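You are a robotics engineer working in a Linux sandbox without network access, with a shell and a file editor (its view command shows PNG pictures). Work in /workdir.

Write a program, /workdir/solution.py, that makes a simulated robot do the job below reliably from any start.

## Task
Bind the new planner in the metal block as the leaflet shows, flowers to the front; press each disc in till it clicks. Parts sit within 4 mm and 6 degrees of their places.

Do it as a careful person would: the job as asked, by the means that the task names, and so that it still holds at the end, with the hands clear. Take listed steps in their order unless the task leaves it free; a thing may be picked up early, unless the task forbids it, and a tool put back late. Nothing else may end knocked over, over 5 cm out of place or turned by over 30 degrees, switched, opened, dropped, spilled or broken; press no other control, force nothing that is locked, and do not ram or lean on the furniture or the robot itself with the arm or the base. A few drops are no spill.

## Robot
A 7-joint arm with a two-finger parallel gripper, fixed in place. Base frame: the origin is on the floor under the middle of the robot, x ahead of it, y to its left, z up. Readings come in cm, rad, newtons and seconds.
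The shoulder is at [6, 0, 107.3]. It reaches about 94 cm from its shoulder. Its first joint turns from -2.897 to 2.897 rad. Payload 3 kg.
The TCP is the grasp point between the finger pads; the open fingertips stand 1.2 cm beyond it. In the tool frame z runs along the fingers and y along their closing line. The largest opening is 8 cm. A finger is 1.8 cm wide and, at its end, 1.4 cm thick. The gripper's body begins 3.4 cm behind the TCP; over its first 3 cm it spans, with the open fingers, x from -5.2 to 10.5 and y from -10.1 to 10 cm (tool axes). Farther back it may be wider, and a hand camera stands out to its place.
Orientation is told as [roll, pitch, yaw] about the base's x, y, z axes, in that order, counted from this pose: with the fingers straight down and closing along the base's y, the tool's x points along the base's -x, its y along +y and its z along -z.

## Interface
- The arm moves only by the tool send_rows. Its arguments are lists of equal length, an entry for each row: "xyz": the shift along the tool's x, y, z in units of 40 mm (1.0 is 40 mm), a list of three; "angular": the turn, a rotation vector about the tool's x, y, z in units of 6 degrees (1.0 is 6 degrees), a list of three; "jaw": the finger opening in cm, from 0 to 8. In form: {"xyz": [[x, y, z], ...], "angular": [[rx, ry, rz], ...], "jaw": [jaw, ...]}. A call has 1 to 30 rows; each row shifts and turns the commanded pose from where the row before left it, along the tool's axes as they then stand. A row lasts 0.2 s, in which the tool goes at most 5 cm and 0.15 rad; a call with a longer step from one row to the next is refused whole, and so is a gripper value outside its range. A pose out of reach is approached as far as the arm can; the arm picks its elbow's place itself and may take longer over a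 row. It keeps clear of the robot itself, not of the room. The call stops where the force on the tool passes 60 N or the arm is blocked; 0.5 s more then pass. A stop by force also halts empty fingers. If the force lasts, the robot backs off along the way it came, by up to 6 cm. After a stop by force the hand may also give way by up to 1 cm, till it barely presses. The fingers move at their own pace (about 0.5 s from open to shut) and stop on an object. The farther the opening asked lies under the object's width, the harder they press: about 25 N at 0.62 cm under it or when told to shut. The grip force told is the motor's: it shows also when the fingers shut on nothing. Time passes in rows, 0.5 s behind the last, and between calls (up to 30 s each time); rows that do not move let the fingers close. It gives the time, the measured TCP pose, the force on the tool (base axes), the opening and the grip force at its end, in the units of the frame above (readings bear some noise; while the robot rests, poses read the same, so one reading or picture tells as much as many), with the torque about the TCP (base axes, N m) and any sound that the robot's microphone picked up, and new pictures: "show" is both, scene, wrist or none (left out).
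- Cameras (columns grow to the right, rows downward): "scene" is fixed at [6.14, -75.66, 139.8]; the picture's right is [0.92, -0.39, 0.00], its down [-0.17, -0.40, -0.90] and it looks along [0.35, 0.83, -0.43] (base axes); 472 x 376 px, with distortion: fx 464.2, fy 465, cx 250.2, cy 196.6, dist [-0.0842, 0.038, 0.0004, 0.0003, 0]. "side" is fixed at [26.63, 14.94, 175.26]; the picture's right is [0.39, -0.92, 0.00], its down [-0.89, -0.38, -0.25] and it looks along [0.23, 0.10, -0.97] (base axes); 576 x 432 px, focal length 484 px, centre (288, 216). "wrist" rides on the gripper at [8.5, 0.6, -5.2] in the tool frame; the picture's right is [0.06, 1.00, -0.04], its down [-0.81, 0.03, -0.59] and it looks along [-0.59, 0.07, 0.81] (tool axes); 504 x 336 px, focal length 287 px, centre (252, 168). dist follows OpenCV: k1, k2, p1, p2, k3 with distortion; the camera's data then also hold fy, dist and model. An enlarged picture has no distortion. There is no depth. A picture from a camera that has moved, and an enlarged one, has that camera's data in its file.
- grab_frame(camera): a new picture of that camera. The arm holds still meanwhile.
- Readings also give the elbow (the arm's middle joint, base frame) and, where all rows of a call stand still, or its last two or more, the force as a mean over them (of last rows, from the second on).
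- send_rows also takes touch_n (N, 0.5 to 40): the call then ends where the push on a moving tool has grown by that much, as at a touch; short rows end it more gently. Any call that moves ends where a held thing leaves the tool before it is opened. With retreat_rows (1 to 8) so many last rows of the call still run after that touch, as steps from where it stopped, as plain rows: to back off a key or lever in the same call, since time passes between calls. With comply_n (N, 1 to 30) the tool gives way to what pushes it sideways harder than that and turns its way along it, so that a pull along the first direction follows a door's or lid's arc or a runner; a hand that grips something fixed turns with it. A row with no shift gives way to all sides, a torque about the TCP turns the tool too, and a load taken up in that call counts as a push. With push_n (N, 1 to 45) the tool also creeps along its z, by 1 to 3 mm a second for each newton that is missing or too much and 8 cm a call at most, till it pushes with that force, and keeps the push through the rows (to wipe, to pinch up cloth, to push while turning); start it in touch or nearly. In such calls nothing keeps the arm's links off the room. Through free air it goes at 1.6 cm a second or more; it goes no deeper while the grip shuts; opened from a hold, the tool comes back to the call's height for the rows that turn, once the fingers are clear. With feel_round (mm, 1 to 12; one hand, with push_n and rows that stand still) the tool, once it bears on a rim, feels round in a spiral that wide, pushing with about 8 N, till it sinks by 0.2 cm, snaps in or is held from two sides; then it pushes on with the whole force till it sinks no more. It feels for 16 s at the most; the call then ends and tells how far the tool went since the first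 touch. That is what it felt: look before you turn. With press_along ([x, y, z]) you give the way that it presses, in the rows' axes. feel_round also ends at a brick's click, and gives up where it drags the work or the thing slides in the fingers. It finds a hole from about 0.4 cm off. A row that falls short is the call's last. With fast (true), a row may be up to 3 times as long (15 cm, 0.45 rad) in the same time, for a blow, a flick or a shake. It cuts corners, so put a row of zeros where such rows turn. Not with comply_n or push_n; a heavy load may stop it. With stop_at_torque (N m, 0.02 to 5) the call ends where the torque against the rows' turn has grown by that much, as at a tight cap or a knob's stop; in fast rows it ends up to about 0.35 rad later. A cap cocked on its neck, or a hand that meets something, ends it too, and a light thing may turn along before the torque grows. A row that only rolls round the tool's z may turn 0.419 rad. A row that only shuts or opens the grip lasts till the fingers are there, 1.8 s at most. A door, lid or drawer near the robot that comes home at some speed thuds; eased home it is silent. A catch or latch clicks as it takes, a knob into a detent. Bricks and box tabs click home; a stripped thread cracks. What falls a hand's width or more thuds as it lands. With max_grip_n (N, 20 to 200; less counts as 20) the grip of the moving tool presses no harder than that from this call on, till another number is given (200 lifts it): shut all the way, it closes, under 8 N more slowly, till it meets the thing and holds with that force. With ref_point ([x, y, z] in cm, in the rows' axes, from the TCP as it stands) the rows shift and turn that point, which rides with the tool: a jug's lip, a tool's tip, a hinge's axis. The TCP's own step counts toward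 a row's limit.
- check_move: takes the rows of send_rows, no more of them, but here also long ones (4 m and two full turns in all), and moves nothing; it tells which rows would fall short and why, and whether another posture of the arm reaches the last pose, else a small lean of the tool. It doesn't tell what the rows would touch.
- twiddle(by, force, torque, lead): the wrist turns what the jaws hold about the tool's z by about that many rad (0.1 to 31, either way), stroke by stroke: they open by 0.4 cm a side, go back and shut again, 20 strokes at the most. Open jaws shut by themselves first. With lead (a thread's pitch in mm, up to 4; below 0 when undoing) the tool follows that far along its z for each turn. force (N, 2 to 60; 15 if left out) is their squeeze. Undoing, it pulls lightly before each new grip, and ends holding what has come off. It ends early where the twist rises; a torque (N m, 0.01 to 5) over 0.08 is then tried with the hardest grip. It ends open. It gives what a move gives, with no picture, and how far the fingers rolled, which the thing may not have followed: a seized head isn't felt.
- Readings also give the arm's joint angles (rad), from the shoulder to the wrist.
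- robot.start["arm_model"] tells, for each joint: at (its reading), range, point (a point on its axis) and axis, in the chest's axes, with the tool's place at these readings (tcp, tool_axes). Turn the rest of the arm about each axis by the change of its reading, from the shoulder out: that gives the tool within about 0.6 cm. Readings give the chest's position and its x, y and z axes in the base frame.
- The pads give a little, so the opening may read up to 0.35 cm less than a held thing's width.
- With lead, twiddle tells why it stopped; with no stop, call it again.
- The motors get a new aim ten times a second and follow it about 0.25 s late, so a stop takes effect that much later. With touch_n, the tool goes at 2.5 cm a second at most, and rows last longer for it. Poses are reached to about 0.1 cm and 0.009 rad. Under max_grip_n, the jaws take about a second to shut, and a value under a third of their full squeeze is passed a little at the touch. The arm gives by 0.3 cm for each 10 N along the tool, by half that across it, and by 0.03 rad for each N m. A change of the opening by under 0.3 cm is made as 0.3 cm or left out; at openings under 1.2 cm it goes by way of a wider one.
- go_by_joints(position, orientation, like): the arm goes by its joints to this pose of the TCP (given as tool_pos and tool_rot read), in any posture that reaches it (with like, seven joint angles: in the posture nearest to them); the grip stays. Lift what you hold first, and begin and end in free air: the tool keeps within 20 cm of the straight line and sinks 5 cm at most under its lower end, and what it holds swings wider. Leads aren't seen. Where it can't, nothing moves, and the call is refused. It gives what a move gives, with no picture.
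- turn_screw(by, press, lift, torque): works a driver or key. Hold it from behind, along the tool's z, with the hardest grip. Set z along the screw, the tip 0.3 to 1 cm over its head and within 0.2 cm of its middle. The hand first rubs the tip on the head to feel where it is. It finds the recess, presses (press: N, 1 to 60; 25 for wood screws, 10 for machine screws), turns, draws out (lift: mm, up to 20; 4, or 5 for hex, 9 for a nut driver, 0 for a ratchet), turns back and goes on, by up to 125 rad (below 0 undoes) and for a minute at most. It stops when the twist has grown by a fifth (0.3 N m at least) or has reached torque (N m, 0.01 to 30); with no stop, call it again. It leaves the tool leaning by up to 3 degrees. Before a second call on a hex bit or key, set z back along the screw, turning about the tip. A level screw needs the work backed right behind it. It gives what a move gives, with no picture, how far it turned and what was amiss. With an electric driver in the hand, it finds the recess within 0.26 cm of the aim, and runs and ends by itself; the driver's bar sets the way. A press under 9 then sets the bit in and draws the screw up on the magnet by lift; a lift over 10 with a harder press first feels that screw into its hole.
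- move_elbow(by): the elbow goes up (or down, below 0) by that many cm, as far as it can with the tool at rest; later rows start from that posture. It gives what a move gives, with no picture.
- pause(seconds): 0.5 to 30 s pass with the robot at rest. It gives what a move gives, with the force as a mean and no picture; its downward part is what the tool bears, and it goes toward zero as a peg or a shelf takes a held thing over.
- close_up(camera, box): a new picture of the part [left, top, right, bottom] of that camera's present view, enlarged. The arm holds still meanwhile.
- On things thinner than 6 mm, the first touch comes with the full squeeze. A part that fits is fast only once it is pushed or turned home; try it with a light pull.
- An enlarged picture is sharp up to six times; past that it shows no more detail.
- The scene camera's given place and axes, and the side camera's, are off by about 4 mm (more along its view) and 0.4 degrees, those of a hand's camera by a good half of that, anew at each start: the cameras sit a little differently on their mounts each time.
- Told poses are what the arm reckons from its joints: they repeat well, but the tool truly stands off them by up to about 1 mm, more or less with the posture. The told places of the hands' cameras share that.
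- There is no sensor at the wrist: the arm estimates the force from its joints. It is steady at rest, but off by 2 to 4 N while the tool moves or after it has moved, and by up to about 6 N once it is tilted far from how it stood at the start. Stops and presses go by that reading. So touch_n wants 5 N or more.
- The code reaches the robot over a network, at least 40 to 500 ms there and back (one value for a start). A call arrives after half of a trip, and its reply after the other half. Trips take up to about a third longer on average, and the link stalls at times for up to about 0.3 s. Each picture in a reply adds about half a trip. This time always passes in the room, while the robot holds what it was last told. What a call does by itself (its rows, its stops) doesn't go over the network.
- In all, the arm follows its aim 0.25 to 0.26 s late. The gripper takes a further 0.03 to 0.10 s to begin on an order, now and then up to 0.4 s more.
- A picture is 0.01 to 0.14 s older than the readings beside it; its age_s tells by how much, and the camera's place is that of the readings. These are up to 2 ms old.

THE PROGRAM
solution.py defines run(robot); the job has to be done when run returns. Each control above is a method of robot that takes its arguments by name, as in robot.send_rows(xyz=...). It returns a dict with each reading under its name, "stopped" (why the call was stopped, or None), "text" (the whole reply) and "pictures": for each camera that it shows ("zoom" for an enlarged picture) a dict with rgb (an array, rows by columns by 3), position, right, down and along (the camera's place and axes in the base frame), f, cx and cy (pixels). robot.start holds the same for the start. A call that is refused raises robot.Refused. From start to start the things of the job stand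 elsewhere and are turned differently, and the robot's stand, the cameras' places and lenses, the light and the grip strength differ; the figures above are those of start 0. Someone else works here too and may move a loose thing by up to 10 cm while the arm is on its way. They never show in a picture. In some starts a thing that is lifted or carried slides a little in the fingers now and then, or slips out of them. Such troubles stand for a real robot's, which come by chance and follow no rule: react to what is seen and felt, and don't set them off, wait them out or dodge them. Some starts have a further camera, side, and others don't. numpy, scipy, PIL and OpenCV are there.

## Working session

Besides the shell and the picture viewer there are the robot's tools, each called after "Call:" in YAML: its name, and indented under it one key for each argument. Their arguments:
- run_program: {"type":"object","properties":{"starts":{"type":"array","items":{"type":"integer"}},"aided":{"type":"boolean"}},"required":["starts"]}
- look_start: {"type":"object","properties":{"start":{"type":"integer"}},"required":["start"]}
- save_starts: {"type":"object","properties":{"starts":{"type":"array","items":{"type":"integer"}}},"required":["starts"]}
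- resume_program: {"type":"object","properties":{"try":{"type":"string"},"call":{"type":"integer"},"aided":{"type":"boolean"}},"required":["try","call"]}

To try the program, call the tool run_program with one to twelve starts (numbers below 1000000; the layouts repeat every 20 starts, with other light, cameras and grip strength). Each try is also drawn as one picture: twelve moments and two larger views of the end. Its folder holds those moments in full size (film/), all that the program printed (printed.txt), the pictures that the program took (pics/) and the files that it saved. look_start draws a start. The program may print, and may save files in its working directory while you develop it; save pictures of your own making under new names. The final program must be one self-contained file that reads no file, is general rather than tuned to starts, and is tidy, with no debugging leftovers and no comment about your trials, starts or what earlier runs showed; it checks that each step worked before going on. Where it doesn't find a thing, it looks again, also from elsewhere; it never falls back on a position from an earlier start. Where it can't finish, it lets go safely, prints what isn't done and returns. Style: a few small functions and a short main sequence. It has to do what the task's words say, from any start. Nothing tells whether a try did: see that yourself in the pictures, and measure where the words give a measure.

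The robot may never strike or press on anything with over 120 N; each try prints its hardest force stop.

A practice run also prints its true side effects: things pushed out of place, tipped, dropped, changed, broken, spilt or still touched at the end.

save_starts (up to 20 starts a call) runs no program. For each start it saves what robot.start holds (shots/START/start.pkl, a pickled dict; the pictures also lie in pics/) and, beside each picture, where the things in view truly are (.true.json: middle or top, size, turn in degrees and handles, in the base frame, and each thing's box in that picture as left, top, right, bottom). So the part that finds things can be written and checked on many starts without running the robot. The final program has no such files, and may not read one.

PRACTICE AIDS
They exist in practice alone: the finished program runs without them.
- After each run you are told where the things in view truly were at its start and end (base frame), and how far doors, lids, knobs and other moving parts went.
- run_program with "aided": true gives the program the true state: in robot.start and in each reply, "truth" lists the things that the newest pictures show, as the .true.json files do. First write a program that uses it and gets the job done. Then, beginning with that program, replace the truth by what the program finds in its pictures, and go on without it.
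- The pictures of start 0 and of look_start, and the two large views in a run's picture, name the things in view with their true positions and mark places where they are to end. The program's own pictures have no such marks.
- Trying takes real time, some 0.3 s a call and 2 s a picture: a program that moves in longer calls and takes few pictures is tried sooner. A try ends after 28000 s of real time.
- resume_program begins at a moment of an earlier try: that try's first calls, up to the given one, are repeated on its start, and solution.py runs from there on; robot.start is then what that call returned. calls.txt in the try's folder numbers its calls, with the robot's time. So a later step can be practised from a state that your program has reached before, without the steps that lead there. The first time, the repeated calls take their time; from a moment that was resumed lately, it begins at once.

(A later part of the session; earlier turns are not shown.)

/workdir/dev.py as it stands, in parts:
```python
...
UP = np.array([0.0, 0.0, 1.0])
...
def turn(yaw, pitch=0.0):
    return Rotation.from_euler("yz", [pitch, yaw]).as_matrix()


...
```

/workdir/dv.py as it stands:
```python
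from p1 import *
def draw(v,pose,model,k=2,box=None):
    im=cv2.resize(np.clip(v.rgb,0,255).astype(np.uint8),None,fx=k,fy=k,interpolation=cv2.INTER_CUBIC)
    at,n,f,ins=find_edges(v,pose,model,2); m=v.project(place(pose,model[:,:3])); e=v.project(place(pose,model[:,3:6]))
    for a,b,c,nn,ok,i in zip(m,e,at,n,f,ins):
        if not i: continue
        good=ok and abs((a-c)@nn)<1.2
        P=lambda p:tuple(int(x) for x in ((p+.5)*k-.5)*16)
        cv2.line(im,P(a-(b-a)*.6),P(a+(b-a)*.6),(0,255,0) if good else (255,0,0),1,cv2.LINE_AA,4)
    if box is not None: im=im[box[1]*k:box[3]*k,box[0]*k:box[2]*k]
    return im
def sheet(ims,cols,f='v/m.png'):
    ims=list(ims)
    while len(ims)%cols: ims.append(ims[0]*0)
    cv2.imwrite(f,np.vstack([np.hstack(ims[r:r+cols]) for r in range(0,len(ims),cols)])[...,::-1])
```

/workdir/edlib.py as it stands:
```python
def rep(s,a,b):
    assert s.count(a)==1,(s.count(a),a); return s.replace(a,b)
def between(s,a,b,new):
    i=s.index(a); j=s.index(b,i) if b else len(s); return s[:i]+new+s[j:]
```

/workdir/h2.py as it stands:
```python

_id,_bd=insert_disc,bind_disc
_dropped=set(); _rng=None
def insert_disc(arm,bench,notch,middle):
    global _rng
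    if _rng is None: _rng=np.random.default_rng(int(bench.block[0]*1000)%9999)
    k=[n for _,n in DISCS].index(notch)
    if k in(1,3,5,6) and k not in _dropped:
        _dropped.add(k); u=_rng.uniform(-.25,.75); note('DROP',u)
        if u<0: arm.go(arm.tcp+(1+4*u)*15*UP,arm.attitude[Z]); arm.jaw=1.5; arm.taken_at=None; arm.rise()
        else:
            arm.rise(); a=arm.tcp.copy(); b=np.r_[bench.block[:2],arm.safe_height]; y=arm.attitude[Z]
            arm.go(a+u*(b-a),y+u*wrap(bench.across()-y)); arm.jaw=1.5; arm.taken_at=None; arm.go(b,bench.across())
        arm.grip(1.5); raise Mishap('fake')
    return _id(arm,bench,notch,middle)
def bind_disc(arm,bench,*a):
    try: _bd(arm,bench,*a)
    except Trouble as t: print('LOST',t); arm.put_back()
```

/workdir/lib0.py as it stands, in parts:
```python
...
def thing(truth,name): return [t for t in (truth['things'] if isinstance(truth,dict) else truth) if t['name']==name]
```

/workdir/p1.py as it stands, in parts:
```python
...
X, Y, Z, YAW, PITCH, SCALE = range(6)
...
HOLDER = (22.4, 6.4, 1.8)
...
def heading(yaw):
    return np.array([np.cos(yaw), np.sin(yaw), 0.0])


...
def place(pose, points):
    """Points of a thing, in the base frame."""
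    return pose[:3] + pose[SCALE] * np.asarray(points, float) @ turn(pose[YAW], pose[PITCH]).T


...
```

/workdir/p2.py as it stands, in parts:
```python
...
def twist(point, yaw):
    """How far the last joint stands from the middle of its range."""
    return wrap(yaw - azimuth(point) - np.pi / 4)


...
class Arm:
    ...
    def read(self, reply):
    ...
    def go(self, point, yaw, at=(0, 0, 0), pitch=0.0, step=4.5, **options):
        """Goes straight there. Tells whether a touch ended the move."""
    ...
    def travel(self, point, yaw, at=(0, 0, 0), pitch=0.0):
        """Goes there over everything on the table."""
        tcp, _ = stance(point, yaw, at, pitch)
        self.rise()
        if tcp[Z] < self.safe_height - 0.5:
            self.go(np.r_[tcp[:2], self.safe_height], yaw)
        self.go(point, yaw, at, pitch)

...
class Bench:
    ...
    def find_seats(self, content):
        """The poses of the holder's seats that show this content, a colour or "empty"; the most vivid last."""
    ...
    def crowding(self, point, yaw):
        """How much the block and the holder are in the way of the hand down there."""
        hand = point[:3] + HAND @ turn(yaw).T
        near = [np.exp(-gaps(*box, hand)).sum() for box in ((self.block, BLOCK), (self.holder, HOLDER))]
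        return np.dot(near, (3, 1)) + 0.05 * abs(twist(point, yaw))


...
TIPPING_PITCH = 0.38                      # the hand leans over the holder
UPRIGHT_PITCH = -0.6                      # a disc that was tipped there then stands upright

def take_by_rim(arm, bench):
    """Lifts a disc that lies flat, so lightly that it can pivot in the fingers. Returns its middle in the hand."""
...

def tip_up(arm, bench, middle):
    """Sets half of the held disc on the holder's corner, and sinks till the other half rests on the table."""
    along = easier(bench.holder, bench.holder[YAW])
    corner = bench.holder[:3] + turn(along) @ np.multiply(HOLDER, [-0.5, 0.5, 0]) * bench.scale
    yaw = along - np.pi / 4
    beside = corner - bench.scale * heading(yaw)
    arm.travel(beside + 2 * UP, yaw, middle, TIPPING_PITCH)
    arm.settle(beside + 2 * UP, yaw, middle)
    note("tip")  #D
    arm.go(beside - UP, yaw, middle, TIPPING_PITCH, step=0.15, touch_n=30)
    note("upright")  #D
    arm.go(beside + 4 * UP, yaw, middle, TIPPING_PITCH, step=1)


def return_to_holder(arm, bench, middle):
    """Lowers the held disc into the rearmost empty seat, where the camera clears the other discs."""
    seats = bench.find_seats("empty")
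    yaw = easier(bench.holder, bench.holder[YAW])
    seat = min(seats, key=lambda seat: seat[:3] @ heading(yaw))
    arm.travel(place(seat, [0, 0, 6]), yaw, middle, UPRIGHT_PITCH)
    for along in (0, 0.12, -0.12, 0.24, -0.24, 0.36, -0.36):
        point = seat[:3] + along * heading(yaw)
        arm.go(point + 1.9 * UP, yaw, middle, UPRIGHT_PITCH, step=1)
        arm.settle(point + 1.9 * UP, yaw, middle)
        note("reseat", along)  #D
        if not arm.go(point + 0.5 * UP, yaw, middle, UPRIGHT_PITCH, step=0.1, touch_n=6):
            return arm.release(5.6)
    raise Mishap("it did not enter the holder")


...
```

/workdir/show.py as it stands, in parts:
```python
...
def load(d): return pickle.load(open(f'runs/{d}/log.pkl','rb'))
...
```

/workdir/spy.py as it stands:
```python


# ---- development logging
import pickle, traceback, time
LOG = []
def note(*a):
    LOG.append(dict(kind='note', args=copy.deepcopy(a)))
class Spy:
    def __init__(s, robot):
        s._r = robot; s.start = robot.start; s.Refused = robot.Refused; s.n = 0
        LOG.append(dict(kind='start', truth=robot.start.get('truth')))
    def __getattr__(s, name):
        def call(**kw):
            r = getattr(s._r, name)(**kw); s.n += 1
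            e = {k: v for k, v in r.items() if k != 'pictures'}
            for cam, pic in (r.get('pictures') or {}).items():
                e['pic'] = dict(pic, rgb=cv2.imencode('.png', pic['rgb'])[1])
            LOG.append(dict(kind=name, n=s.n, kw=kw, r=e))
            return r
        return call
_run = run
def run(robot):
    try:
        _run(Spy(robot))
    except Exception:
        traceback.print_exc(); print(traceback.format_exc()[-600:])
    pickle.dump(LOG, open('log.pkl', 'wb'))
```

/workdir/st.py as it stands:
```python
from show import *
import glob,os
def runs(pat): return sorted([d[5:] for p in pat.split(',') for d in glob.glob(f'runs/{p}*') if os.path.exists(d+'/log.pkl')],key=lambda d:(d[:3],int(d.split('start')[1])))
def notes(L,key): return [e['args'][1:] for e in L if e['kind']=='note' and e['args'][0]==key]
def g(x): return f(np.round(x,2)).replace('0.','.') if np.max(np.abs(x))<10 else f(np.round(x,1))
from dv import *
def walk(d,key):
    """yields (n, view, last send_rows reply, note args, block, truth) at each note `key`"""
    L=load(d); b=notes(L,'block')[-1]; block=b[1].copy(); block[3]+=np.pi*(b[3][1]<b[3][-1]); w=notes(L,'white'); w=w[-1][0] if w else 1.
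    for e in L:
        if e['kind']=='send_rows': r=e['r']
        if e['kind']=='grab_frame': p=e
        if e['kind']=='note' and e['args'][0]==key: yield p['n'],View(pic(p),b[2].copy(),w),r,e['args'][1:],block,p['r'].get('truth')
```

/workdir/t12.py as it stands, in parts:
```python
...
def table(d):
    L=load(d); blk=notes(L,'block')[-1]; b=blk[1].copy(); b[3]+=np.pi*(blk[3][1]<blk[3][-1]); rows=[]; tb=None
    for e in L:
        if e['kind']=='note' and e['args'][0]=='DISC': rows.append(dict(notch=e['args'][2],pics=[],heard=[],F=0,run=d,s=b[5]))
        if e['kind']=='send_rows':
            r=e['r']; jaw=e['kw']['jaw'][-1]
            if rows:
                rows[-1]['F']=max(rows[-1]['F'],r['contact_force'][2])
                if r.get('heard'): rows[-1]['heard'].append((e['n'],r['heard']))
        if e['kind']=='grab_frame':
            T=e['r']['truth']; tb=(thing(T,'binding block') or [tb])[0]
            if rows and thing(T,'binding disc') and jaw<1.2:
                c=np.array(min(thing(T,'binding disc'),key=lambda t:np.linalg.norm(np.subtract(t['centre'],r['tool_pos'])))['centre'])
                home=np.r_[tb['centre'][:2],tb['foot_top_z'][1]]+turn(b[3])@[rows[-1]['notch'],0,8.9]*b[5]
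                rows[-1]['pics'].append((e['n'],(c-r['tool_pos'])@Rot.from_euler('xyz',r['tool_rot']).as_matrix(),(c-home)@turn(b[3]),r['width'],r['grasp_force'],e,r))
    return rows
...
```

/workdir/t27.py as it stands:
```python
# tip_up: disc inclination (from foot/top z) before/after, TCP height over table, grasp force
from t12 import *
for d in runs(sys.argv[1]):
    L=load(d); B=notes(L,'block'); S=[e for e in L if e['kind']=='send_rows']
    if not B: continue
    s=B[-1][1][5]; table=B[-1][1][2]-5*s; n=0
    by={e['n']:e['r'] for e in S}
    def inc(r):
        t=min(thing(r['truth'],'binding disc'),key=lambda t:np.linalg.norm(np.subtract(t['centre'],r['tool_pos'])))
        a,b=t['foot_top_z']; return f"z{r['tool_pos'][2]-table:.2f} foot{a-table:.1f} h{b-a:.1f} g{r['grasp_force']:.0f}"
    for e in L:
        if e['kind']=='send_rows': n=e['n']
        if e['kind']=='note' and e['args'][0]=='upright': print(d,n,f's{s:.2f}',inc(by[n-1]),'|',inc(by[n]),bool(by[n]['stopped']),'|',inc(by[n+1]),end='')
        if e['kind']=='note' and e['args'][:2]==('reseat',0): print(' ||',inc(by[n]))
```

```bash
cd /workdir; python3 t27.py 042; python3 t26.py 042 | cut -c1-150
```

```text
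042_start263 394 s0.98 z4.62 foot2.5 h2.6 g20 | z2.59 foot0.8 h2.1 g19 False | z5.70 foot4.0 h1.9 g20 || z5.39 foot1.8 h5.7 g20
042_start263 512 s0.98 z4.61 foot2.5 h2.6 g20 | z2.56 foot0.7 h2.3 g19 False | z5.68 foot3.9 h2.1 g20 || z5.26 foot1.7 h5.8 g20
042_start263 616 s0.98 z4.74 foot0.4 h5.0 g0 | z2.28 foot0.5 h4.8 g0 False | z5.97 foot0.4 h5.0 g0 || z5.42 foot0.4 h5.0 g0
042_start263 696 s0.98 z4.60 foot2.8 h2.0 g17 | z2.38 foot0.2 h2.8 g17 False | z5.94 foot3.9 h2.6 g17 || z5.37 foot2.3 h4.6 g17
042_start263 808 s0.98 z4.73 foot2.7 h2.4 g17 | z2.40 foot-0.1 h3.4 g17 False | z5.70 foot3.2 h3.3 g17 || z5.37 foot2.0 h5.3 g17
042_start265 388 s1.04 z4.73 foot2.4 h2.8 g19 | z2.60 foot0.7 h2.1 g20 False | z6.00 foot4.1 h2.1 g19 || z5.46 foot1.5 h6.3 g19
042_start265 486 s1.04 z4.82 foot2.5 h2.8 g17 | z2.70 foot1.1 h1.5 g19 False | z5.75 foot4.0 h1.8 g18 || z5.46 foot1.6 h6.1 g18
042_start265 584 s1.04 z4.73 foot2.4 h2.8 g19 | z2.79 foot1.6 h0.8 g18 False | z5.70 foot4.5 h0.8 g18 || z5.55 foot1.9 h5.7 g19
042_start265 681 s1.04 z4.68 foot2.3 h2.8 g18 | z2.78 foot1.1 h1.6 g19 True | z6.79 foot5.1 h1.6 g18 || z5.54 foot1.8 h6.0 g18
042_start265 870 s1.04 z4.74 foot2.3 h2.9 g18 | z2.30 foot-0.7 h4.1 g17 False | z6.21 foot3.2 h4.1 g17 || z5.49 foot1.4 h6.5 g17
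042_start270 424 s1.05 z4.70 foot2.5 h2.3 g17 | z2.65 foot0.3 h2.7 g16 False | z5.74 foot3.5 h2.5 g17 || z5.47 foot2.2 h5.0 g17
042_start270 525 s1.05 z4.78 foot2.6 h2.5 g18 | z2.83 foot1.6 h0.8 g18 False | z5.63 foot4.4 h0.8 g18 || z5.39 foot2.2 h4.9 g18
042_start270 625 s1.05 z4.73 foot2.4 h2.8 g16 | z2.84 foot1.5 h1.0 g16 False | z5.55 foot4.2 h1.0 g17 || z5.41 foot1.8 h5.8 g17
042_start270 731 s1.05 z4.75 foot0.4 h4.9 g0 | z2.59 foot0.4 h4.9 g0 False | z5.98 foot0.4 h4.9 g0 || z5.38 foot0.4 h4.9 g0
042_start270 808 s1.05 z4.76 foot2.4 h2.8 g17 | z2.87 foot1.6 h0.9 g17 False | z5.74 foot4.4 h0.9 g18 || z5.44 foot1.9 h5.7 g18
042_start270 998 s1.05 z4.74 foot2.4 h2.8 g17 | z2.66 foot1.0 h1.7 g18 False | z5.86 foot4.1 h1.9 g18 || z5.51 foot1.2 h6.3 g17
042_start270 1107 s1.05 z4.74 foot2.5 h2.8 g18 | z2.74 foot1.3 h1.3 g20 False | z5.74 foot4.2 h1.4 g18 || z5.34 foot1.6 h6.0 g18
042_start270 1208 s1.05 z4.77 foot2.2 h2.8 g17 | z2.57 foot-0.6 h3.8 g18 False | z5.98 foot2.9 h3.7 g18 || z5.55 foot1.2 h6.4 g17
042_start270 1326 s1.05 z4.75 foot2.5 h2.7 g18 | z2.82 foot1.5 h1.0 g18 False | z5.68 foot4.4 h0.9 g18 || z5.47 foot1.8 h5.8 g17
042_start271 379 s1.02 z4.74 foot2.0 h3.0 g17 | z2.79 foot-0.5 h4.1 g16 False | z5.80 foot2.5 h4.1 g16 || z5.42 foot1.6 h6.3 g16
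042_start271 481 s1.02 z4.76 foot2.0 h3.1 g16 | z2.64 foot-0.5 h4.1 g16 True | z6.68 foot3.5 h4.1 g16 || z5.42 foot1.7 h6.2 g16
042_start271 578 s1.02 z4.63 foot1.9 h3.1 g15 | z2.57 foot-0.5 h4.0 g18 False | z5.77 foot2.7 h4.0 g18 || z5.42 foot1.5 h6.3 g19
042_start271 692 s1.02 z4.67 foot2.4 h2.8 g16 | z2.30 foot-0.5 h3.9 g16 False | z6.07 foot3.3 h3.9 g16 || z5.54 foot1.6 h6.3 g16
042_start271 872 s1.02 z4.75 foot2.8 h2.2 g18 | z2.29 foot-0.0 h2.9 g18 False | z6.04 foot3.7 h3.0 g18 || z5.35 foot2.2 h4.7 g18
042_start272 586 s0.96 z4.54 foot2.5 h2.4 g18 | z2.01 foot-0.5 h3.4 g18 False | z6.22 foot3.7 h3.3 g18 || z5.33 foot1.7 h5.4 g18
042_start263 
  @375 share1. err[.05 .07 -.69] stop@387 rim0[.15 -.01 .03] disc @394[-.2 -.1 3.] upright seat0 stop@408 seat0.12 stop@417 seat-0.12 disc @419[.1 . .
  @490 share.9 err[.04 .1 -.66] stop@505 rim0[.11 .04 .01] disc @512[-.1 -.1 2.] upright seat0 stop@524 seat0.12 stop@527 seat-0.12 disc @530[.1 . .] 
  @601 share.81 err[.03 .04 -.57] stop@608 rim0[.05 . .06] stop@612 upright seat0
  @681 share.87 err[.04 .09 -.63] stop@688 rim0[.08 .03 .03] upright disc @697[. -.1 .] seat0 stop@709 seat0.12 disc @715[.1 . .]
  @791 share.94 err[-.07 -.06 -.73] stop@801 rim0[-.05 -.06 .08] disc @808[. . 1.] upright seat0 disc @820[.2 -.1 1.]
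042_start265 
  @373 share1. err[-.03 -. -.21] stop@381 rim0[.02 .03 .02] disc @388[. -.1 1.] upright disc @389[. .1 .] seat0 stop@402 seat0.12 stop@405 seat-0.12 s
  @473 share1. err[-.07 -.01 -.18] stop@480 rim0[.05 -.06 .06] disc @486[-.1 -.1 1.] upright disc @487[. .1 .] seat0 stop@498 seat0.12 stop@500 seat-0
  @569 share1. err[.01 . -.26] stop@576 rim0[-.01 -.02 .] disc @584[-.1 -.1 .] upright seat0 stop@597 seat0.12 stop@600 seat-0.12 stop@602 seat0.24 st
  @667 share1. err[-.05 -.03 -.12] stop@674 rim0[-.05 -.03 .03] disc @681[. . 1.] stop@681 upright seat0 stop@694 seat0.12 stop@696 seat-0.12 stop@698
  @854 share1. err[-.01 .02 1.31] stop@862 rim0[-. .01 .03] disc @870[. .1 1.] upright seat0 disc @883[. .2 -2.]
042_start270 
  @409 share1. err[-.33 -.18 1.21] stop@416 rim0[-.23 .02 .1] disc @424[-.2 .1 1.] upright seat0 disc @436[. . 1.] disc @437[. . 1.]
  @512 share1. err[-.04 .1 -.08] stop@519 rim0[-.03 .01 .09] disc @525[-.1 .1 1.] upright disc @526[.1 . -1.] seat0 stop@537 seat0.12 stop@539 seat-0.
  @611 share1. err[-.04 -.01 -.08] stop@618 rim0[-.02 .07 .07] disc @625[-.3 .1 3.] upright disc @626[.2 . -2.] seat0 stop@637 seat0.12 stop@640 seat-
  @710 share1. err[-.09 .01 -.06] stop@725 rim0[.02 -.03 .07] stop@729 upright seat0
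  @795 share1. err[-.13 .05 -.18] stop@802 rim0[.04 .03 .09] disc @808[-.1 . 2.] upright disc @809[. .1 -1.] seat0 stop@820 seat0.12 stop@829 seat-0.1
  @984 share1. err[-.13 -.01 .63] stop@991 rim0[-. .06 .08] disc @998[-.2 .1 1.] upright disc @999[.1 . .] seat0 stop@1018 seat0.12 disc @1023[.1 -.1 
  @1092 share1. err[-.08 .04 .63] stop@1099 rim0[.06 .04 .06] disc @1107[-.2 .2 2.] upright disc @1108[. . -1.] seat0 disc @1119[. . 1.] stop@1119 sea
  @1193 share1. err[-.13 -.06 .71] stop@1201 rim0[.04 .03 .08] disc @1208[. .1 1.] upright seat0 stop@1222 seat0.12 stop@1228 seat-0.12 stop@1230 disc
  @1313 share1. err[-.09 .05 -.09] stop@1320 rim0[.05 .01 .09] disc @1326[-.1 .1 2.] upright disc @1327[.1 . -1.] seat0 stop@1339 seat0.12 stop@1345 s
042_start271 
  @357 share.77 err[-.59 -.26 1.4] stop@365 rim0[-.43 .13 .22] disc @379[-.1 .2 1.] upright seat0 stop@399 seat0.12 stop@401 seat-0.12 disc @406[. . 1
  @467 share.81 err[-.61 -.26 1.33] stop@475 rim0[-.52 .11 .13] disc @481[-.2 . 2.] stop@481 upright seat0 disc @494[.1 . .] stop@494 seat0.12 disc @4
  @564 share.74 err[-.32 -.21 .71] stop@571 rim0[-.25 .09 .12] disc @578[-.2 .1 1.] upright seat0 stop@590 seat0.12 disc @593[. .1 1.] stop@593 seat-0
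  @674 share1. err[-.11 .03 -.] stop@683 rim0[.01 .12 .04] disc @692[-.1 .1 1.] upright seat0 disc @704[. . -1.]
  @858 share1. err[-.07 .1 .8] stop@865 rim0[.05 .11 .07] disc @872[-.1 .1 1.] upright seat0 disc @884[.1 .1 -2.]
042_start272 
  @378 share.48 err[.28 .12 -.86]
  @390 share.48 err[.3 .1 -.72]
  @404 share.77 err[-.23 -.1 -.37] disc @410[.1 . -1.] stop@410 disc @415[. .1 .] stop@415 disc @420[.1 . .] stop@420
  @569 share1. err[-.13 -.05 .52] stop@579 rim0[.14 .02 .05] disc @586[-.1 . .] upright disc @587[. .1 .] seat0 disc @598[.1 -.1 .] stop@598 seat0.12
042_start274 
  @389 share1. err[-.08 .01 -.07] stop@394 stop@398 stop@402
```

```bash
cd /workdir; ls -d runs/030*; cat e11.py | head -40; head -c 1500 runs/030*/printed.txt
```

```text
runs/030_start157

def note(*a): pass
def run(robot):
    arm=Arm.__new__(Arm); arm.robot=robot; arm.jaw=0.; arm.taken_at=None; arm.snaps=arm.pops=0; arm.read(robot.start); arm.safe_height=103
    table=74.8; arm.jaw=4.4
    p=np.r_[62,12,table]
    for yaw,pitches in ((azimuth(p)+np.pi,(40,50,60,70)),(azimuth(p),(-20,-30,-40,-50))):
        arm.travel(p+14*UP,yaw)
        for a in pitches:
            arm.go(p+10*UP,yaw,pitch=np.radians(a))
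            arm.go(p+(4 if a>0 else 7)*UP,yaw,pitch=np.radians(a),step=1,touch_n=8)
            if not arm.reply['stopped']: arm.go(p,yaw,pitch=np.radians(a),step=.25,touch_n=7)
            print(a,np.round(arm.tcp-p,2),np.round(np.degrees(np.arccos(arm.axes[2,2])),1),'tips',round(1.2*np.cos(np.radians(a))+.9*abs(np.sin(np.radians(a))),2),arm.reply['moment'],np.round(arm.reply['joint angles'],1))
            arm.go(p+10*UP,yaw,pitch=np.radians(a))
    arm.rise()
40 [0.18 0.06 5.99] 39.4 tips 1.5 [0.22, -0.19, -0.08] [ 0.2  0.6  0.   2.4  0.  -0.6 -3.2]
50 [1.52 0.2  4.83] 39.7 tips 1.46 [0.17, 0.04, 0.0] [ 0.2  0.7  0.   2.4 -0.  -0.6 -3.1]
60 [1.89 0.32 5.06] 40.2 tips 1.38 [0.16, -0.09, -0.12] [ 0.2  0.7  0.   2.3  0.  -0.6 -3.2]
70 [2.22 0.39 5.19] 40.2 tips 1.26 [0.21, -0.16, -0.12] [ 0.1  0.7  0.1  2.3  0.1 -0.6 -3.2]
-20 [0.04 0.01 1.48] 19.9 tips 1.44 [0.31, -0.2, -0.01] [ 0.2  0.6  0.   2.3  0.3 -0.1 -0.2]
-30 [0.05 0.01 1.5 ] 29.9 tips 1.49 [0.32, 0.12, -0.03] [ 0.1  0.7  0.2  2.3  0.2 -0.4 -0.3]
-40 [0.1  0.01 7.07] 40.0 tips 1.5 [0.06, 0.0, 0.03] [ 0.2  0.6  0.1  2.4  0.1 -0.6 -0.1]
-50 [1.52 0.45 4.32] 39.8 tips 1.46 [0.23, -0.15, -0.1] [ 0.2  0.7  0.   2.3  0.  -0.6 -0. ]
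```

```bash
cd /workdir && cat > t30.py <<'E'
# at end of tip_up: other discs' centres in the hand frame (fwd,left,up), force, moment
from t12 import *
for d in runs(sys.argv[1]):
    L=load(d); B=notes(L,'block'); s=B[-1][1][5]; table=B[-1][1][2]-5*s
    for e in L:
        if e['kind']=='send_rows': r=e['r']; n=e['n']
        if e['kind']=='note' and e['args'][0]=='upright':
            R=Rot.from_euler('xyz',r['tool_rot']).as_matrix(); P=[np.subtract(t['centre'],r['tool_pos'])+2.2*s*UP for t in thing(r['truth'],'binding disc') if abs(t['centre'][2]-table-2.7*s)<.3]
            P=sorted(P,key=np.linalg.norm)[:2]; F=np.array(r['contact_force']); M=np.array(r['moment']); Y_=turn(np.arctan2(R[1,0],R[0,0]))
            print(d[4:],n,f"z{r['tool_pos'][2]-table:.2f} F{F[2]:.0f}",'at',np.round(100*np.cross(F,M)/(F@F)@Y_,1)[:2],*[np.round(p@R,1) for p in P])
E
python3 t30.py 041,042
```

```text
start263 401 z2.61 F1 at [1.  4.5] [5.  1.4 4.5] [9.1 5.5 6.1]
start263 502 z2.79 F-2 at [ 1.2 -4.2] [5.1 1.5 4.4] [9.1 5.6 6. ]
start263 617 z2.62 F0 at [1.  1.5] [5.2 1.4 4.6] [9.1 5.7 6.1]
start263 720 z2.83 F-1 at [-1.8 -1.5] [5.2 1.5 4.4] [9.2 5.9 6. ]
start263 912 z2.36 F-2 at [-1.8 -8. ]
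start265 409 z2.23 F3 at [0.2 2.2] [ 3.3 -0.9  4.3] [5.4 1.5 5.1]
start265 513 z2.86 F1 at [4.5 9.4] [ 3.4 -1.   3.7] [5.7 1.4 4.5]
start265 611 z2.90 F1 at [4.3 7.1] [ 3.5 -1.   3.6] [5.7 1.4 4.5]
start265 716 z2.86 F1 at [-3.3 -0.9] [ 3.4 -1.   3.6] [5.6 1.4 4.5]
start265 910 z2.22 F11 at [-2.5  2.6]
start268 402 z2.10 F10 at [ 0.2 -0.1] [ 3.  -0.7  4. ] [7.  3.3 5.5]
start268 654 z2.26 F12 at [-0.2  0.1]
start269 435 z2.19 F8 at [3.4 0.4] [ 3.2 -0.6  4.2] [7.2 3.9 5.8]
start263 394 z2.59 F17 at [4.  1.9] [5.1 1.6 4.5] [9.1 5.9 6.1]
start263 512 z2.56 F16 at [1.8 0.8] [5.  1.5 4.6] [9.1 5.8 6.1]
start263 616 z2.28 F12 at [6.9 2.2] [4.6 1.3 4.6] [8.9 5.6 6.2]
start263 696 z2.38 F12 at [ 4.5 -0.5] [4.7 1.3 4.6] [9.  5.5 6.2]
start263 808 z2.40 F18 at [2.9 0.8] [4.9 1.2 4.6] [9.2 5.5 6.3]
start265 388 z2.60 F19 at [-0.1  0.9] [ 3.4 -0.9  3.9] [5.6 1.6 4.9]
start265 486 z2.70 F23 at [-0.5  0.1] [ 3.4 -1.   3.8] [5.5 1.5 4.8]
start265 584 z2.79 F25 at [0.5 0.8] [ 3.3 -0.9  3.7] [5.5 1.5 4.7]
start265 681 z2.78 F0 at [-2.1  3.5] [ 3.4 -1.   3.7] [5.7 1.5 4.6]
start265 870 z2.30 F12 at [-0.9  0.3]
start270 424 z2.65 F20 at [5.  1.2] [ 3.3 -0.8  3.9] [5.4 1.5 4.6]
start270 525 z2.83 F20 at [2.7 0.5] [ 3.3 -0.8  3.7] [5.5 1.5 4.6]
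start270 625 z2.84 F18 at [2.2 0.3] [ 3.4 -0.8  3.7] [5.4 1.6 4.6]
start270 731 z2.59 F15 at [ 7.7 -0. ] [ 3.1 -0.7  3.8] [5.3 1.4 4.6]
start270 808 z2.87 F19 at [2.7 0.8] [ 3.5 -0.8  3.7] [5.6 1.6 4.6]
start270 998 z2.66 F19 at [3.3 0.2]
start270 1107 z2.74 F21 at [ 3.2 -0. ]
start270 1208 z2.57 F12 at [2.6 0.8]
start270 1326 z2.82 F19 at [2.6 0. ]
start271 379 z2.79 F24 at [0.4 0.1] [ 3.3 -0.7  3.8] [7.4 3.8 5.4]
start271 481 z2.64 F1 at [-5.8 -0.8] [ 3.3 -0.8  4. ] [7.2 3.7 5.6]
start271 578 z2.57 F21 at [-1.3  0.3] [ 3.1 -0.8  4. ] [7.2 3.8 5.7]
start271 692 z2.30 F15 at [ 0.  -0.2] [ 2.8 -0.9  4.2] [7.  3.7 5.9]
start271 872 z2.29 F17 at [-0.8  1.3]
start272 586 z2.01 F9 at [-1.5 -0.6]
```

```bash
cd /workdir && cp p1.py p1_042.py && cp p2.py p2_042.py; python3 - <<'E'
from edlib import *
s=open('p2.py').read()
s=between(s,'def tip_up(','    arm.travel(beside + 2 * UP','''def from_empty_end(bench):
    """The yaw that leads along the holder from its emptier end, if the wrist allows, and the first empty seat."""
    seats, holder = bench.find_seats("empty"), bench.holder
    empty = (np.mean(seats, 0) - holder)[:3]
    yaw = min(holder[YAW] + np.r_[0, np.pi], key=lambda yaw: empty @ heading(yaw) + (twist(holder, yaw) / 2) ** 12)
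    return yaw, min(seats, key=lambda seat: seat[:3] @ heading(yaw))


def tip_up(arm, bench, middle, along):
    """Sets the held disc's edge on a corner of the holder, and sinks till its other edge rests on the table."""
    corners = [(bench.holder[:3] + turn(along) @ np.multiply(HOLDER, [-1, side, 0]) * bench.scale / 2,
                along - side * np.pi / 4) for side in (-1, 1)]
    corner, yaw = min(corners, key=lambda corner: bench.crowding(*corner))
    beside = corner - 1.35 * bench.scale * heading(yaw)
''')
s=rep(s,'arm.go(beside - UP, yaw','arm.go(beside - 1.2 * UP, yaw')
s=between(s,'def return_to_holder(','    arm.travel(place(seat, [0, 0, 6])','''def return_to_holder(arm, bench, middle):
    yaw, seat = from_empty_end(bench)
''')
s=rep(s,'''        bench.find_seats("empty")
        middle = take_by_rim(arm, bench)
        tip_up(arm, bench, middle)
''','''        along, _ = from_empty_end(bench)
        middle = take_by_rim(arm, bench)
        tip_up(arm, bench, middle, along)
''')
s=rep(s,'UPRIGHT_PITCH = -0.6  ','UPRIGHT_PITCH = -0.68 ')
open('p2.py','w').write(s)
E
cat p1.py p2.py spy.py h2.py > solution.py; python3 -c "import solution"; awk 'length>116' p2.py
```

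```text
(no output)
```

Call:
run_program:
  starts: [263,265,270,271,275,277]
  aided: true

```text
start 263: the program ran to its end; ended at 235 s after 122 calls; force stops 0; side effects: bind autumn was dropped, not set down; picture: runs/043_start263/film.png
truly, at the start (base frame, cm): binding block middle [30.0, 75.0, 76.0], turned 173.0 degrees; front cover middle [-0.9, 67.6, 80.2], turned 0.0 degrees; pink section middle [-0.9, 71.6, 79.9], turned 0.0 degrees; yellow section middle [-0.9, 75.5, 79.9], turned 0.0 degrees; blue section middle [-1.0, 59.9, 79.9], turned 180.0 degrees; back cover middle [-1.0, 63.7, 80.2], turned 0.0 degrees; binding disc middle [35.4, 52.8, 76.2], turned 176.0 degrees; binding disc middle [41.4, 52.4, 76.2], turned 176.0 degrees; binding disc middle [38.4, 52.6, 76.2], turned 176.0 degrees; binding disc middle [50.4, 51.8, 76.2], turned 176.0 degrees; binding disc middle [47.4, 52.0, 76.2], turned -2.0 degrees; binding disc middle [44.4, 52.2, 76.2], turned -4.0 degrees; binding disc middle [53.4, 51.6, 76.2], turned -4.0 degrees
truly, at the end (base frame, cm): binding block middle [30.0, 75.0, 76.0], turned 173.0 degrees; front cover middle [-0.9, 67.5, 80.2], turned 0.0 degrees; pink section middle [-0.9, 71.4, 79.9], turned 0.0 degrees; yellow section middle [-0.9, 75.3, 79.9], turned 0.0 degrees; blue section middle [42.5, 85.4, 73.8], turned -175.0 degrees; back cover middle [29.9, 73.6, 80.2], turned -7.0 degrees; binding disc middle [35.4, 52.8, 76.2], turned 176.0 degrees; binding disc middle [41.4, 52.4, 76.2], turned 176.0 degrees; binding disc middle [38.4, 52.6, 76.2], turned 176.0 degrees; binding disc middle [50.4, 51.8, 76.2], turned 176.0 degrees; binding disc middle [47.4, 52.0, 76.2], turned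 -2.0 degrees; binding disc middle [44.4, 52.2, 76.2], turned -4.0 degrees; binding disc middle [53.4, 51.6, 76.2], turned -4.0 degrees; leaflet middle [33.4, 100.5, 87.8], turned 5.0 degrees; disc rack middle [44.4, 52.2, 74.5], turned -4.0 degrees; page rack middle [-0.9, 67.5, 75.3], turned 0.0 degrees
The blue section: it slipped from the fingers.
Stopped: the blue section was not found. Not done: blue section, yellow section, pink section, front cover, gold disc, gold disc, gold disc, gold disc, red disc, red disc, red disc.

start 265: the program ran to its end; ended at 1122 s after 650 calls; force stops 0; side effects: bind disc3 on the floor; bind disc4 on the floor; picture: runs/043_start265/film.png
truly, at the start (base frame, cm): binding block middle [33.1, 43.6, 75.6], turned 44.0 degrees; front cover middle [6.4, 63.6, 80.1], turned -60.0 degrees; pink section middle [17.2, 69.9, 79.8], turned 120.0 degrees; yellow section middle [2.7, 61.4, 79.8], turned 120.0 degrees; blue section middle [13.6, 67.8, 79.8], turned 120.0 degrees; back cover middle [10.1, 65.7, 80.1], turned -60.0 degrees; binding disc middle [42.8, 29.8, 75.8], turned -34.0 degrees; binding disc middle [53.6, 22.6, 75.8], turned -34.0 degrees; binding disc middle [45.5, 28.0, 75.8], turned -34.0 degrees; binding disc middle [56.3, 20.8, 75.8], turned -34.0 degrees; binding disc middle [48.2, 26.2, 75.8], turned -34.0 degrees; binding disc middle [59.0, 19.0, 75.8], turned -34.0 degrees; binding disc middle [50.9, 24.4, 75.8], turned -34.0 degrees; disc rack middle [50.8, 24.3, 74.0], turned -34.0 degrees
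truly, at the end (base frame, cm): binding block middle [33.1, 43.6, 75.6], turned 44.0 degrees; front cover middle [34.3, 42.5, 80.1], turned 44.0 degrees; pink section middle [33.8, 43.1, 80.5], turned 44.0 degrees; yellow section middle [33.2, 43.7, 80.5], turned 44.0 degrees; blue section middle [32.6, 44.3, 80.5], turned 44.0 degrees; back cover middle [32.0, 44.8, 80.1], turned -136.0 degrees; binding disc middle [31.3, 41.8, 87.6], turned 45.0 degrees; binding disc middle [29.4, 40.0, 87.6], turned 44.0 degrees; binding disc middle [35.1, 45.5, 87.6], turned 45.0 degrees; binding disc middle [53.2, 0.1, -0.8], turned -10.0 degrees; binding disc middle [114.4, 48.1, 0.6], turned -129.0 degrees; binding disc middle [33.2, 43.7, 87.6], turned 44.0 degrees; binding disc middle [27.5, 38.1, 87.6], turned 45.0 degrees; page rack middle [10.1, 65.7, 74.8], turned -60.0 degrees; leaflet middle [46.4, 78.0, 87.3], turned -44.0 degrees
A gold disc: fake.
LOST the missing disc was not found
A red disc: fake.
A red disc: fake.
LOST the missing disc was not found

start 270: the program ran to its end; ended at 777 s after 409 calls; force stops 0; side effects: bind disc4 was dropped, not set down; picture: runs/043_start270/film.png
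truly, at the start (base frame, cm): binding block middle [50.9, 48.6, 77.0], turned 7.0 degrees; front cover middle [36.7, 69.0, 81.5], turned -59.0 degrees; pink section middle [44.0, 73.3, 81.1], turned 121.0 degrees; yellow section middle [40.4, 71.1, 81.1], turned -59.0 degrees; blue section middle [29.6, 64.8, 81.1], turned -59.0 degrees; back cover middle [33.2, 66.9, 81.5], turned -59.0 degrees; binding disc middle [69.2, 45.4, 77.2], turned -69.0 degrees; binding disc middle [73.8, 33.3, 77.2], turned -69.0 degrees; binding disc middle [70.3, 42.4, 77.2], turned -69.0 degrees; binding disc middle [75.0, 30.3, 77.2], turned -69.0 degrees; binding disc middle [71.5, 39.3, 77.2], turned -69.0 degrees; binding disc middle [76.1, 27.2, 77.2], turned -70.0 degrees; binding disc middle [72.6, 36.3, 77.2], turned -69.0 degrees; disc rack middle [72.8, 36.4, 75.3], turned -69.0 degrees
truly, at the end (base frame, cm): binding block middle [50.9, 48.6, 77.0], turned 7.0 degrees; front cover middle [51.0, 47.0, 81.5], turned 7.0 degrees; pink section middle [51.0, 47.8, 81.9], turned 7.0 degrees; yellow section middle [50.9, 48.6, 81.9], turned -173.0 degrees; blue section middle [50.8, 49.4, 81.9], turned -173.0 degrees; back cover middle [50.7, 50.3, 81.5], turned -173.0 degrees; binding disc middle [53.5, 48.9, 88.9], turned 7.0 degrees; binding disc middle [73.8, 33.3, 77.2], turned -69.0 degrees; binding disc middle [48.2, 48.2, 88.9], turned 7.0 degrees; binding disc middle [74.9, 30.3, 77.2], turned -69.0 degrees; binding disc middle [72.9, 22.1, 74.6], turned 37.0 degrees; binding disc middle [76.1, 27.2, 77.2], turned -70.0 degrees; binding disc middle [43.0, 47.6, 88.9], turned 7.0 degrees; page rack middle [36.8, 69.1, 76.2], turned -63.0 degrees; leaflet middle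 [72.4, 72.9, 86.9], turned -56.0 degrees
A gold disc: fake.
Stopped: row 1 steps farther than a row can; nothing moved. Not done: gold disc, red disc, red disc, red disc.

start 271: the program ran to its end; ended at 961 s after 673 calls; force stops 1, the hardest at 94 N; side effects: none; picture: runs/043_start271/film.png
truly, at the start (base frame, cm): binding block middle [51.2, 44.6, 76.9], turned -42.0 degrees; front cover middle [25.7, 60.4, 81.2], turned -63.0 degrees; pink section middle [33.0, 64.2, 80.9], turned 117.0 degrees; yellow section middle [18.5, 56.8, 80.9], turned 117.0 degrees; blue section middle [29.4, 62.3, 80.9], turned 117.0 degrees; back cover middle [22.1, 58.6, 81.2], turned -63.0 degrees; binding disc middle [46.5, 23.2, 77.1], turned -44.0 degrees; binding disc middle [55.6, 14.5, 77.1], turned -44.0 degrees; binding disc middle [48.8, 21.1, 77.1], turned -44.0 degrees; binding disc middle [53.4, 16.7, 77.1], turned -44.0 degrees; binding disc middle [51.1, 18.9, 77.1], turned -44.0 degrees; binding disc middle [60.2, 10.1, 77.1], turned -44.0 degrees; binding disc middle [57.9, 12.3, 77.1], turned -45.0 degrees; page rack middle [25.8, 60.5, 76.0], turned -63.0 degrees
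truly, at the end (base frame, cm): binding block middle [51.2, 44.6, 76.9], turned -42.0 degrees; front cover middle [50.1, 43.4, 81.2], turned -42.0 degrees; pink section middle [50.7, 44.0, 81.6], turned 138.0 degrees; yellow section middle [51.2, 44.6, 81.6], turned 138.0 degrees; blue section middle [51.8, 45.3, 81.6], turned 138.0 degrees; back cover middle [52.4, 45.8, 81.2], turned -42.0 degrees; binding disc middle [53.1, 42.9, 88.5], turned -42.0 degrees; binding disc middle [55.0, 41.1, 88.5], turned -42.0 degrees; binding disc middle [49.3, 46.3, 88.5], turned -42.0 degrees; binding disc middle [47.4, 48.1, 88.5], turned -42.0 degrees; binding disc middle [45.5, 49.8, 88.5], turned -42.0 degrees; binding disc middle [51.2, 44.6, 88.5], turned -42.0 degrees; binding disc middle [63.7, 16.9, 74.5], turned -154.0 degrees; leaflet middle [77.6, 56.1, 87.4], turned -37.0 degrees; page rack middle [26.0, 60.6, 76.0], turned -63.0 degrees; disc rack middle [54.1, 17.9, 75.2], turned -43.0 degrees
A gold disc: fake.
A gold disc: the fingers met something.
LOST the missing disc was not found
A red disc: fake.
A red disc: fake.

start 275: the program ran to its end; ended at 1212 s after 757 calls; force stops 0; side effects: bind disc6 was dropped, not set down; picture: runs/043_start275/film.png
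truly, at the start (base frame, cm): binding block middle [43.6, 56.0, 75.6], turned 45.0 degrees; front cover middle [24.0, 69.7, 79.8], turned -60.0 degrees; pink section middle [34.4, 75.7, 79.5], turned 120.0 degrees; yellow section middle [20.7, 67.8, 79.5], turned 120.0 degrees; blue section middle [31.0, 73.7, 79.5], turned 120.0 degrees; back cover middle [27.4, 71.7, 79.8], turned -60.0 degrees; binding disc middle [48.3, 31.1, 75.8], turned 129.0 degrees; binding disc middle [54.1, 24.0, 75.8], turned 129.0 degrees; binding disc middle [50.2, 28.8, 75.8], turned 129.0 degrees; binding disc middle [58.0, 19.3, 75.8], turned 129.0 degrees; binding disc middle [56.0, 21.7, 75.8], turned 130.0 degrees; binding disc middle [59.9, 16.9, 75.8], turned 127.0 degrees; binding disc middle [52.2, 26.4, 75.8], turned -49.0 degrees; disc rack middle [54.1, 24.0, 74.0], turned -51.0 degrees
truly, at the end (base frame, cm): binding block middle [43.6, 56.0, 75.6], turned 45.0 degrees; front cover middle [44.7, 54.9, 79.8], turned 45.0 degrees; pink section middle [44.2, 55.5, 80.1], turned 45.0 degrees; yellow section middle [43.7, 56.0, 80.1], turned 45.0 degrees; blue section middle [43.1, 56.6, 80.1], turned 45.0 degrees; back cover middle [42.5, 57.2, 79.8], turned -135.0 degrees; binding disc middle [41.9, 54.3, 86.8], turned -135.0 degrees; binding disc middle [40.2, 52.5, 86.8], turned -135.0 degrees; binding disc middle [45.4, 57.8, 86.8], turned -135.0 degrees; binding disc middle [47.2, 59.6, 86.8], turned 45.0 degrees; binding disc middle [38.4, 50.7, 86.8], turned -135.0 degrees; binding disc middle [43.7, 56.0, 86.8], turned -134.0 degrees; binding disc middle [47.7, 35.6, 75.3], turned 147.0 degrees; page rack middle [27.3, 71.6, 74.8], turned -61.0 degrees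; leaflet middle [69.7, 67.3, 85.7], turned -56.0 degrees
A gold disc: fake.
A gold disc: fake.
LOST the missing disc was not found
A red disc: fake.
A red disc: fake.

start 277: the program ran to its end; ended at 856 s after 580 calls; force stops 0; side effects: bind disc6 on the floor; bind disc5 was dropped, not set down; picture: runs/043_start277/film.png
truly, at the start (base frame, cm): binding block middle [17.8, 56.1, 77.3], turned 38.0 degrees; front cover middle [2.2, 69.1, 81.7], turned -18.0 degrees; pink section middle [1.0, 65.3, 81.3], turned 162.0 degrees; yellow section middle [4.6, 76.9, 81.3], turned -18.0 degrees; blue section middle [5.8, 80.8, 81.3], turned -18.0 degrees; back cover middle [3.4, 72.9, 81.7], turned -18.0 degrees; binding disc middle [31.3, 47.1, 77.5], turned -34.0 degrees; binding disc middle [39.1, 41.8, 77.5], turned -34.0 degrees; binding disc middle [33.9, 45.4, 77.5], turned -34.0 degrees; binding disc middle [44.3, 38.3, 77.5], turned -34.0 degrees; binding disc middle [36.5, 43.6, 77.5], turned -35.0 degrees; binding disc middle [47.0, 36.6, 77.5], turned -34.0 degrees; binding disc middle [41.7, 40.1, 77.5], turned -34.0 degrees; disc rack middle [39.2, 42.0, 75.7], turned -34.0 degrees
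truly, at the end (base frame, cm): binding block middle [17.8, 56.1, 77.3], turned 38.0 degrees; front cover middle [18.8, 54.8, 81.7], turned 38.0 degrees; pink section middle [18.3, 55.5, 82.0], turned 38.0 degrees; yellow section middle [17.8, 56.2, 82.0], turned -142.0 degrees; blue section middle [17.2, 56.7, 82.0], turned -142.0 degrees; back cover middle [16.7, 57.4, 81.7], turned -142.0 degrees; binding disc middle [19.8, 57.8, 88.9], turned 39.0 degrees; binding disc middle [13.7, 53.0, 88.9], turned 39.0 degrees; binding disc middle [15.7, 54.6, 88.9], turned 38.0 degrees; binding disc middle [17.8, 56.2, 88.9], turned 39.0 degrees; binding disc middle [11.7, 51.4, 88.9], turned 39.0 degrees; binding disc middle [35.4, 46.5, 76.8], turned -121.0 degrees; binding disc middle [-103.8, -233.0, 1.0], turned 128.0 degrees; page rack middle [3.4, 73.0, 76.5], turned -17.0 degrees; leaflet middle [35.8, 87.1, 87.4], turned -27.0 degrees
A gold disc: fake.
LOST the missing disc was not found
A red disc: fake.
A red disc: fake.
A red disc: the fingers missed it.
A red disc: the fingers missed it.
A red disc: the fingers missed it.
LOST a red disc is not in its notch
```

```bash
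cd /workdir; python3 t30.py 043; python3 t26.py 043 | cut -c1-170; python3 - <<'E'
from st import *
for d in runs('043'):
    for e in load(d):
        if e['kind']=='send_rows' and e['r']['stopped'] and 'as much as was asked' not in e['r']['stopped']: print(d,e['n'],e['r']['stopped'][:150])
E
```

```text
start265 541 z2.09 F16 at [-1.2 -0.5]
start271 534 z2.20 F18 at [ 0.4 -0.6]
start271 627 z2.20 F14 at [0.2 1.9]
start275 414 z2.10 F19 at [ 1.  -0.3] [ 9.2 -5.9  6.6] [ 13.1 -10.3   8.2]
start275 678 z1.99 F15 at [-1.3  0.8]
043_start265 
  @526 share1. err[.09 .1 1.54] rim0[.04 -.06 .01] disc @541[-.1 . 1.] upright seat0 disc @555[. .1 .] disc @556[-.1 . .]
043_start270 
  @386 share1. err[-.04 .08 .11] stop@393 rim0[.09 .04 .1] stop@398
043_start271 
  @520 share1. err[-.03 .02 .66] stop@528 rim0[.01 .05 .07] disc @534[-.1 .1 1.] upright disc @535[.1 . .] seat0
  @604 share.97 err[-.06 .02 .67] stop@619 rim0[-.02 .07 .04] disc @627[-.1 .1 1.] upright seat0 disc @639[. .1 -1.]
043_start275 
  @401 share.84 err[-.4 -.2 .78] stop@408 rim0[-.21 .02 .09] disc @414[.2 -.1 .] upright disc @415[. . -1.] seat0 disc @426[.1 -.2 .]
  @663 share.97 err[.07 .06 .37] disc @670[.1 .1 .] stop@670 rim0[.05 -.04 .03] disc @678[-.1 .2 1.] upright seat0 disc @690[.1 -.1 .] stop@690 seat0.12 disc @694[-.1 . 1
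043_start263 86 stopped in row 9: the held thing left the tool; the commanded pose is now the measured one
043_start270 398 stopped in row 4: the held thing left the tool; the commanded pose is now the measured one
043_start271 338 stopped in row 1: the force on the tool passed its limit at 94 N (the readings are from after the stop); the commanded pose is now the measured one
```

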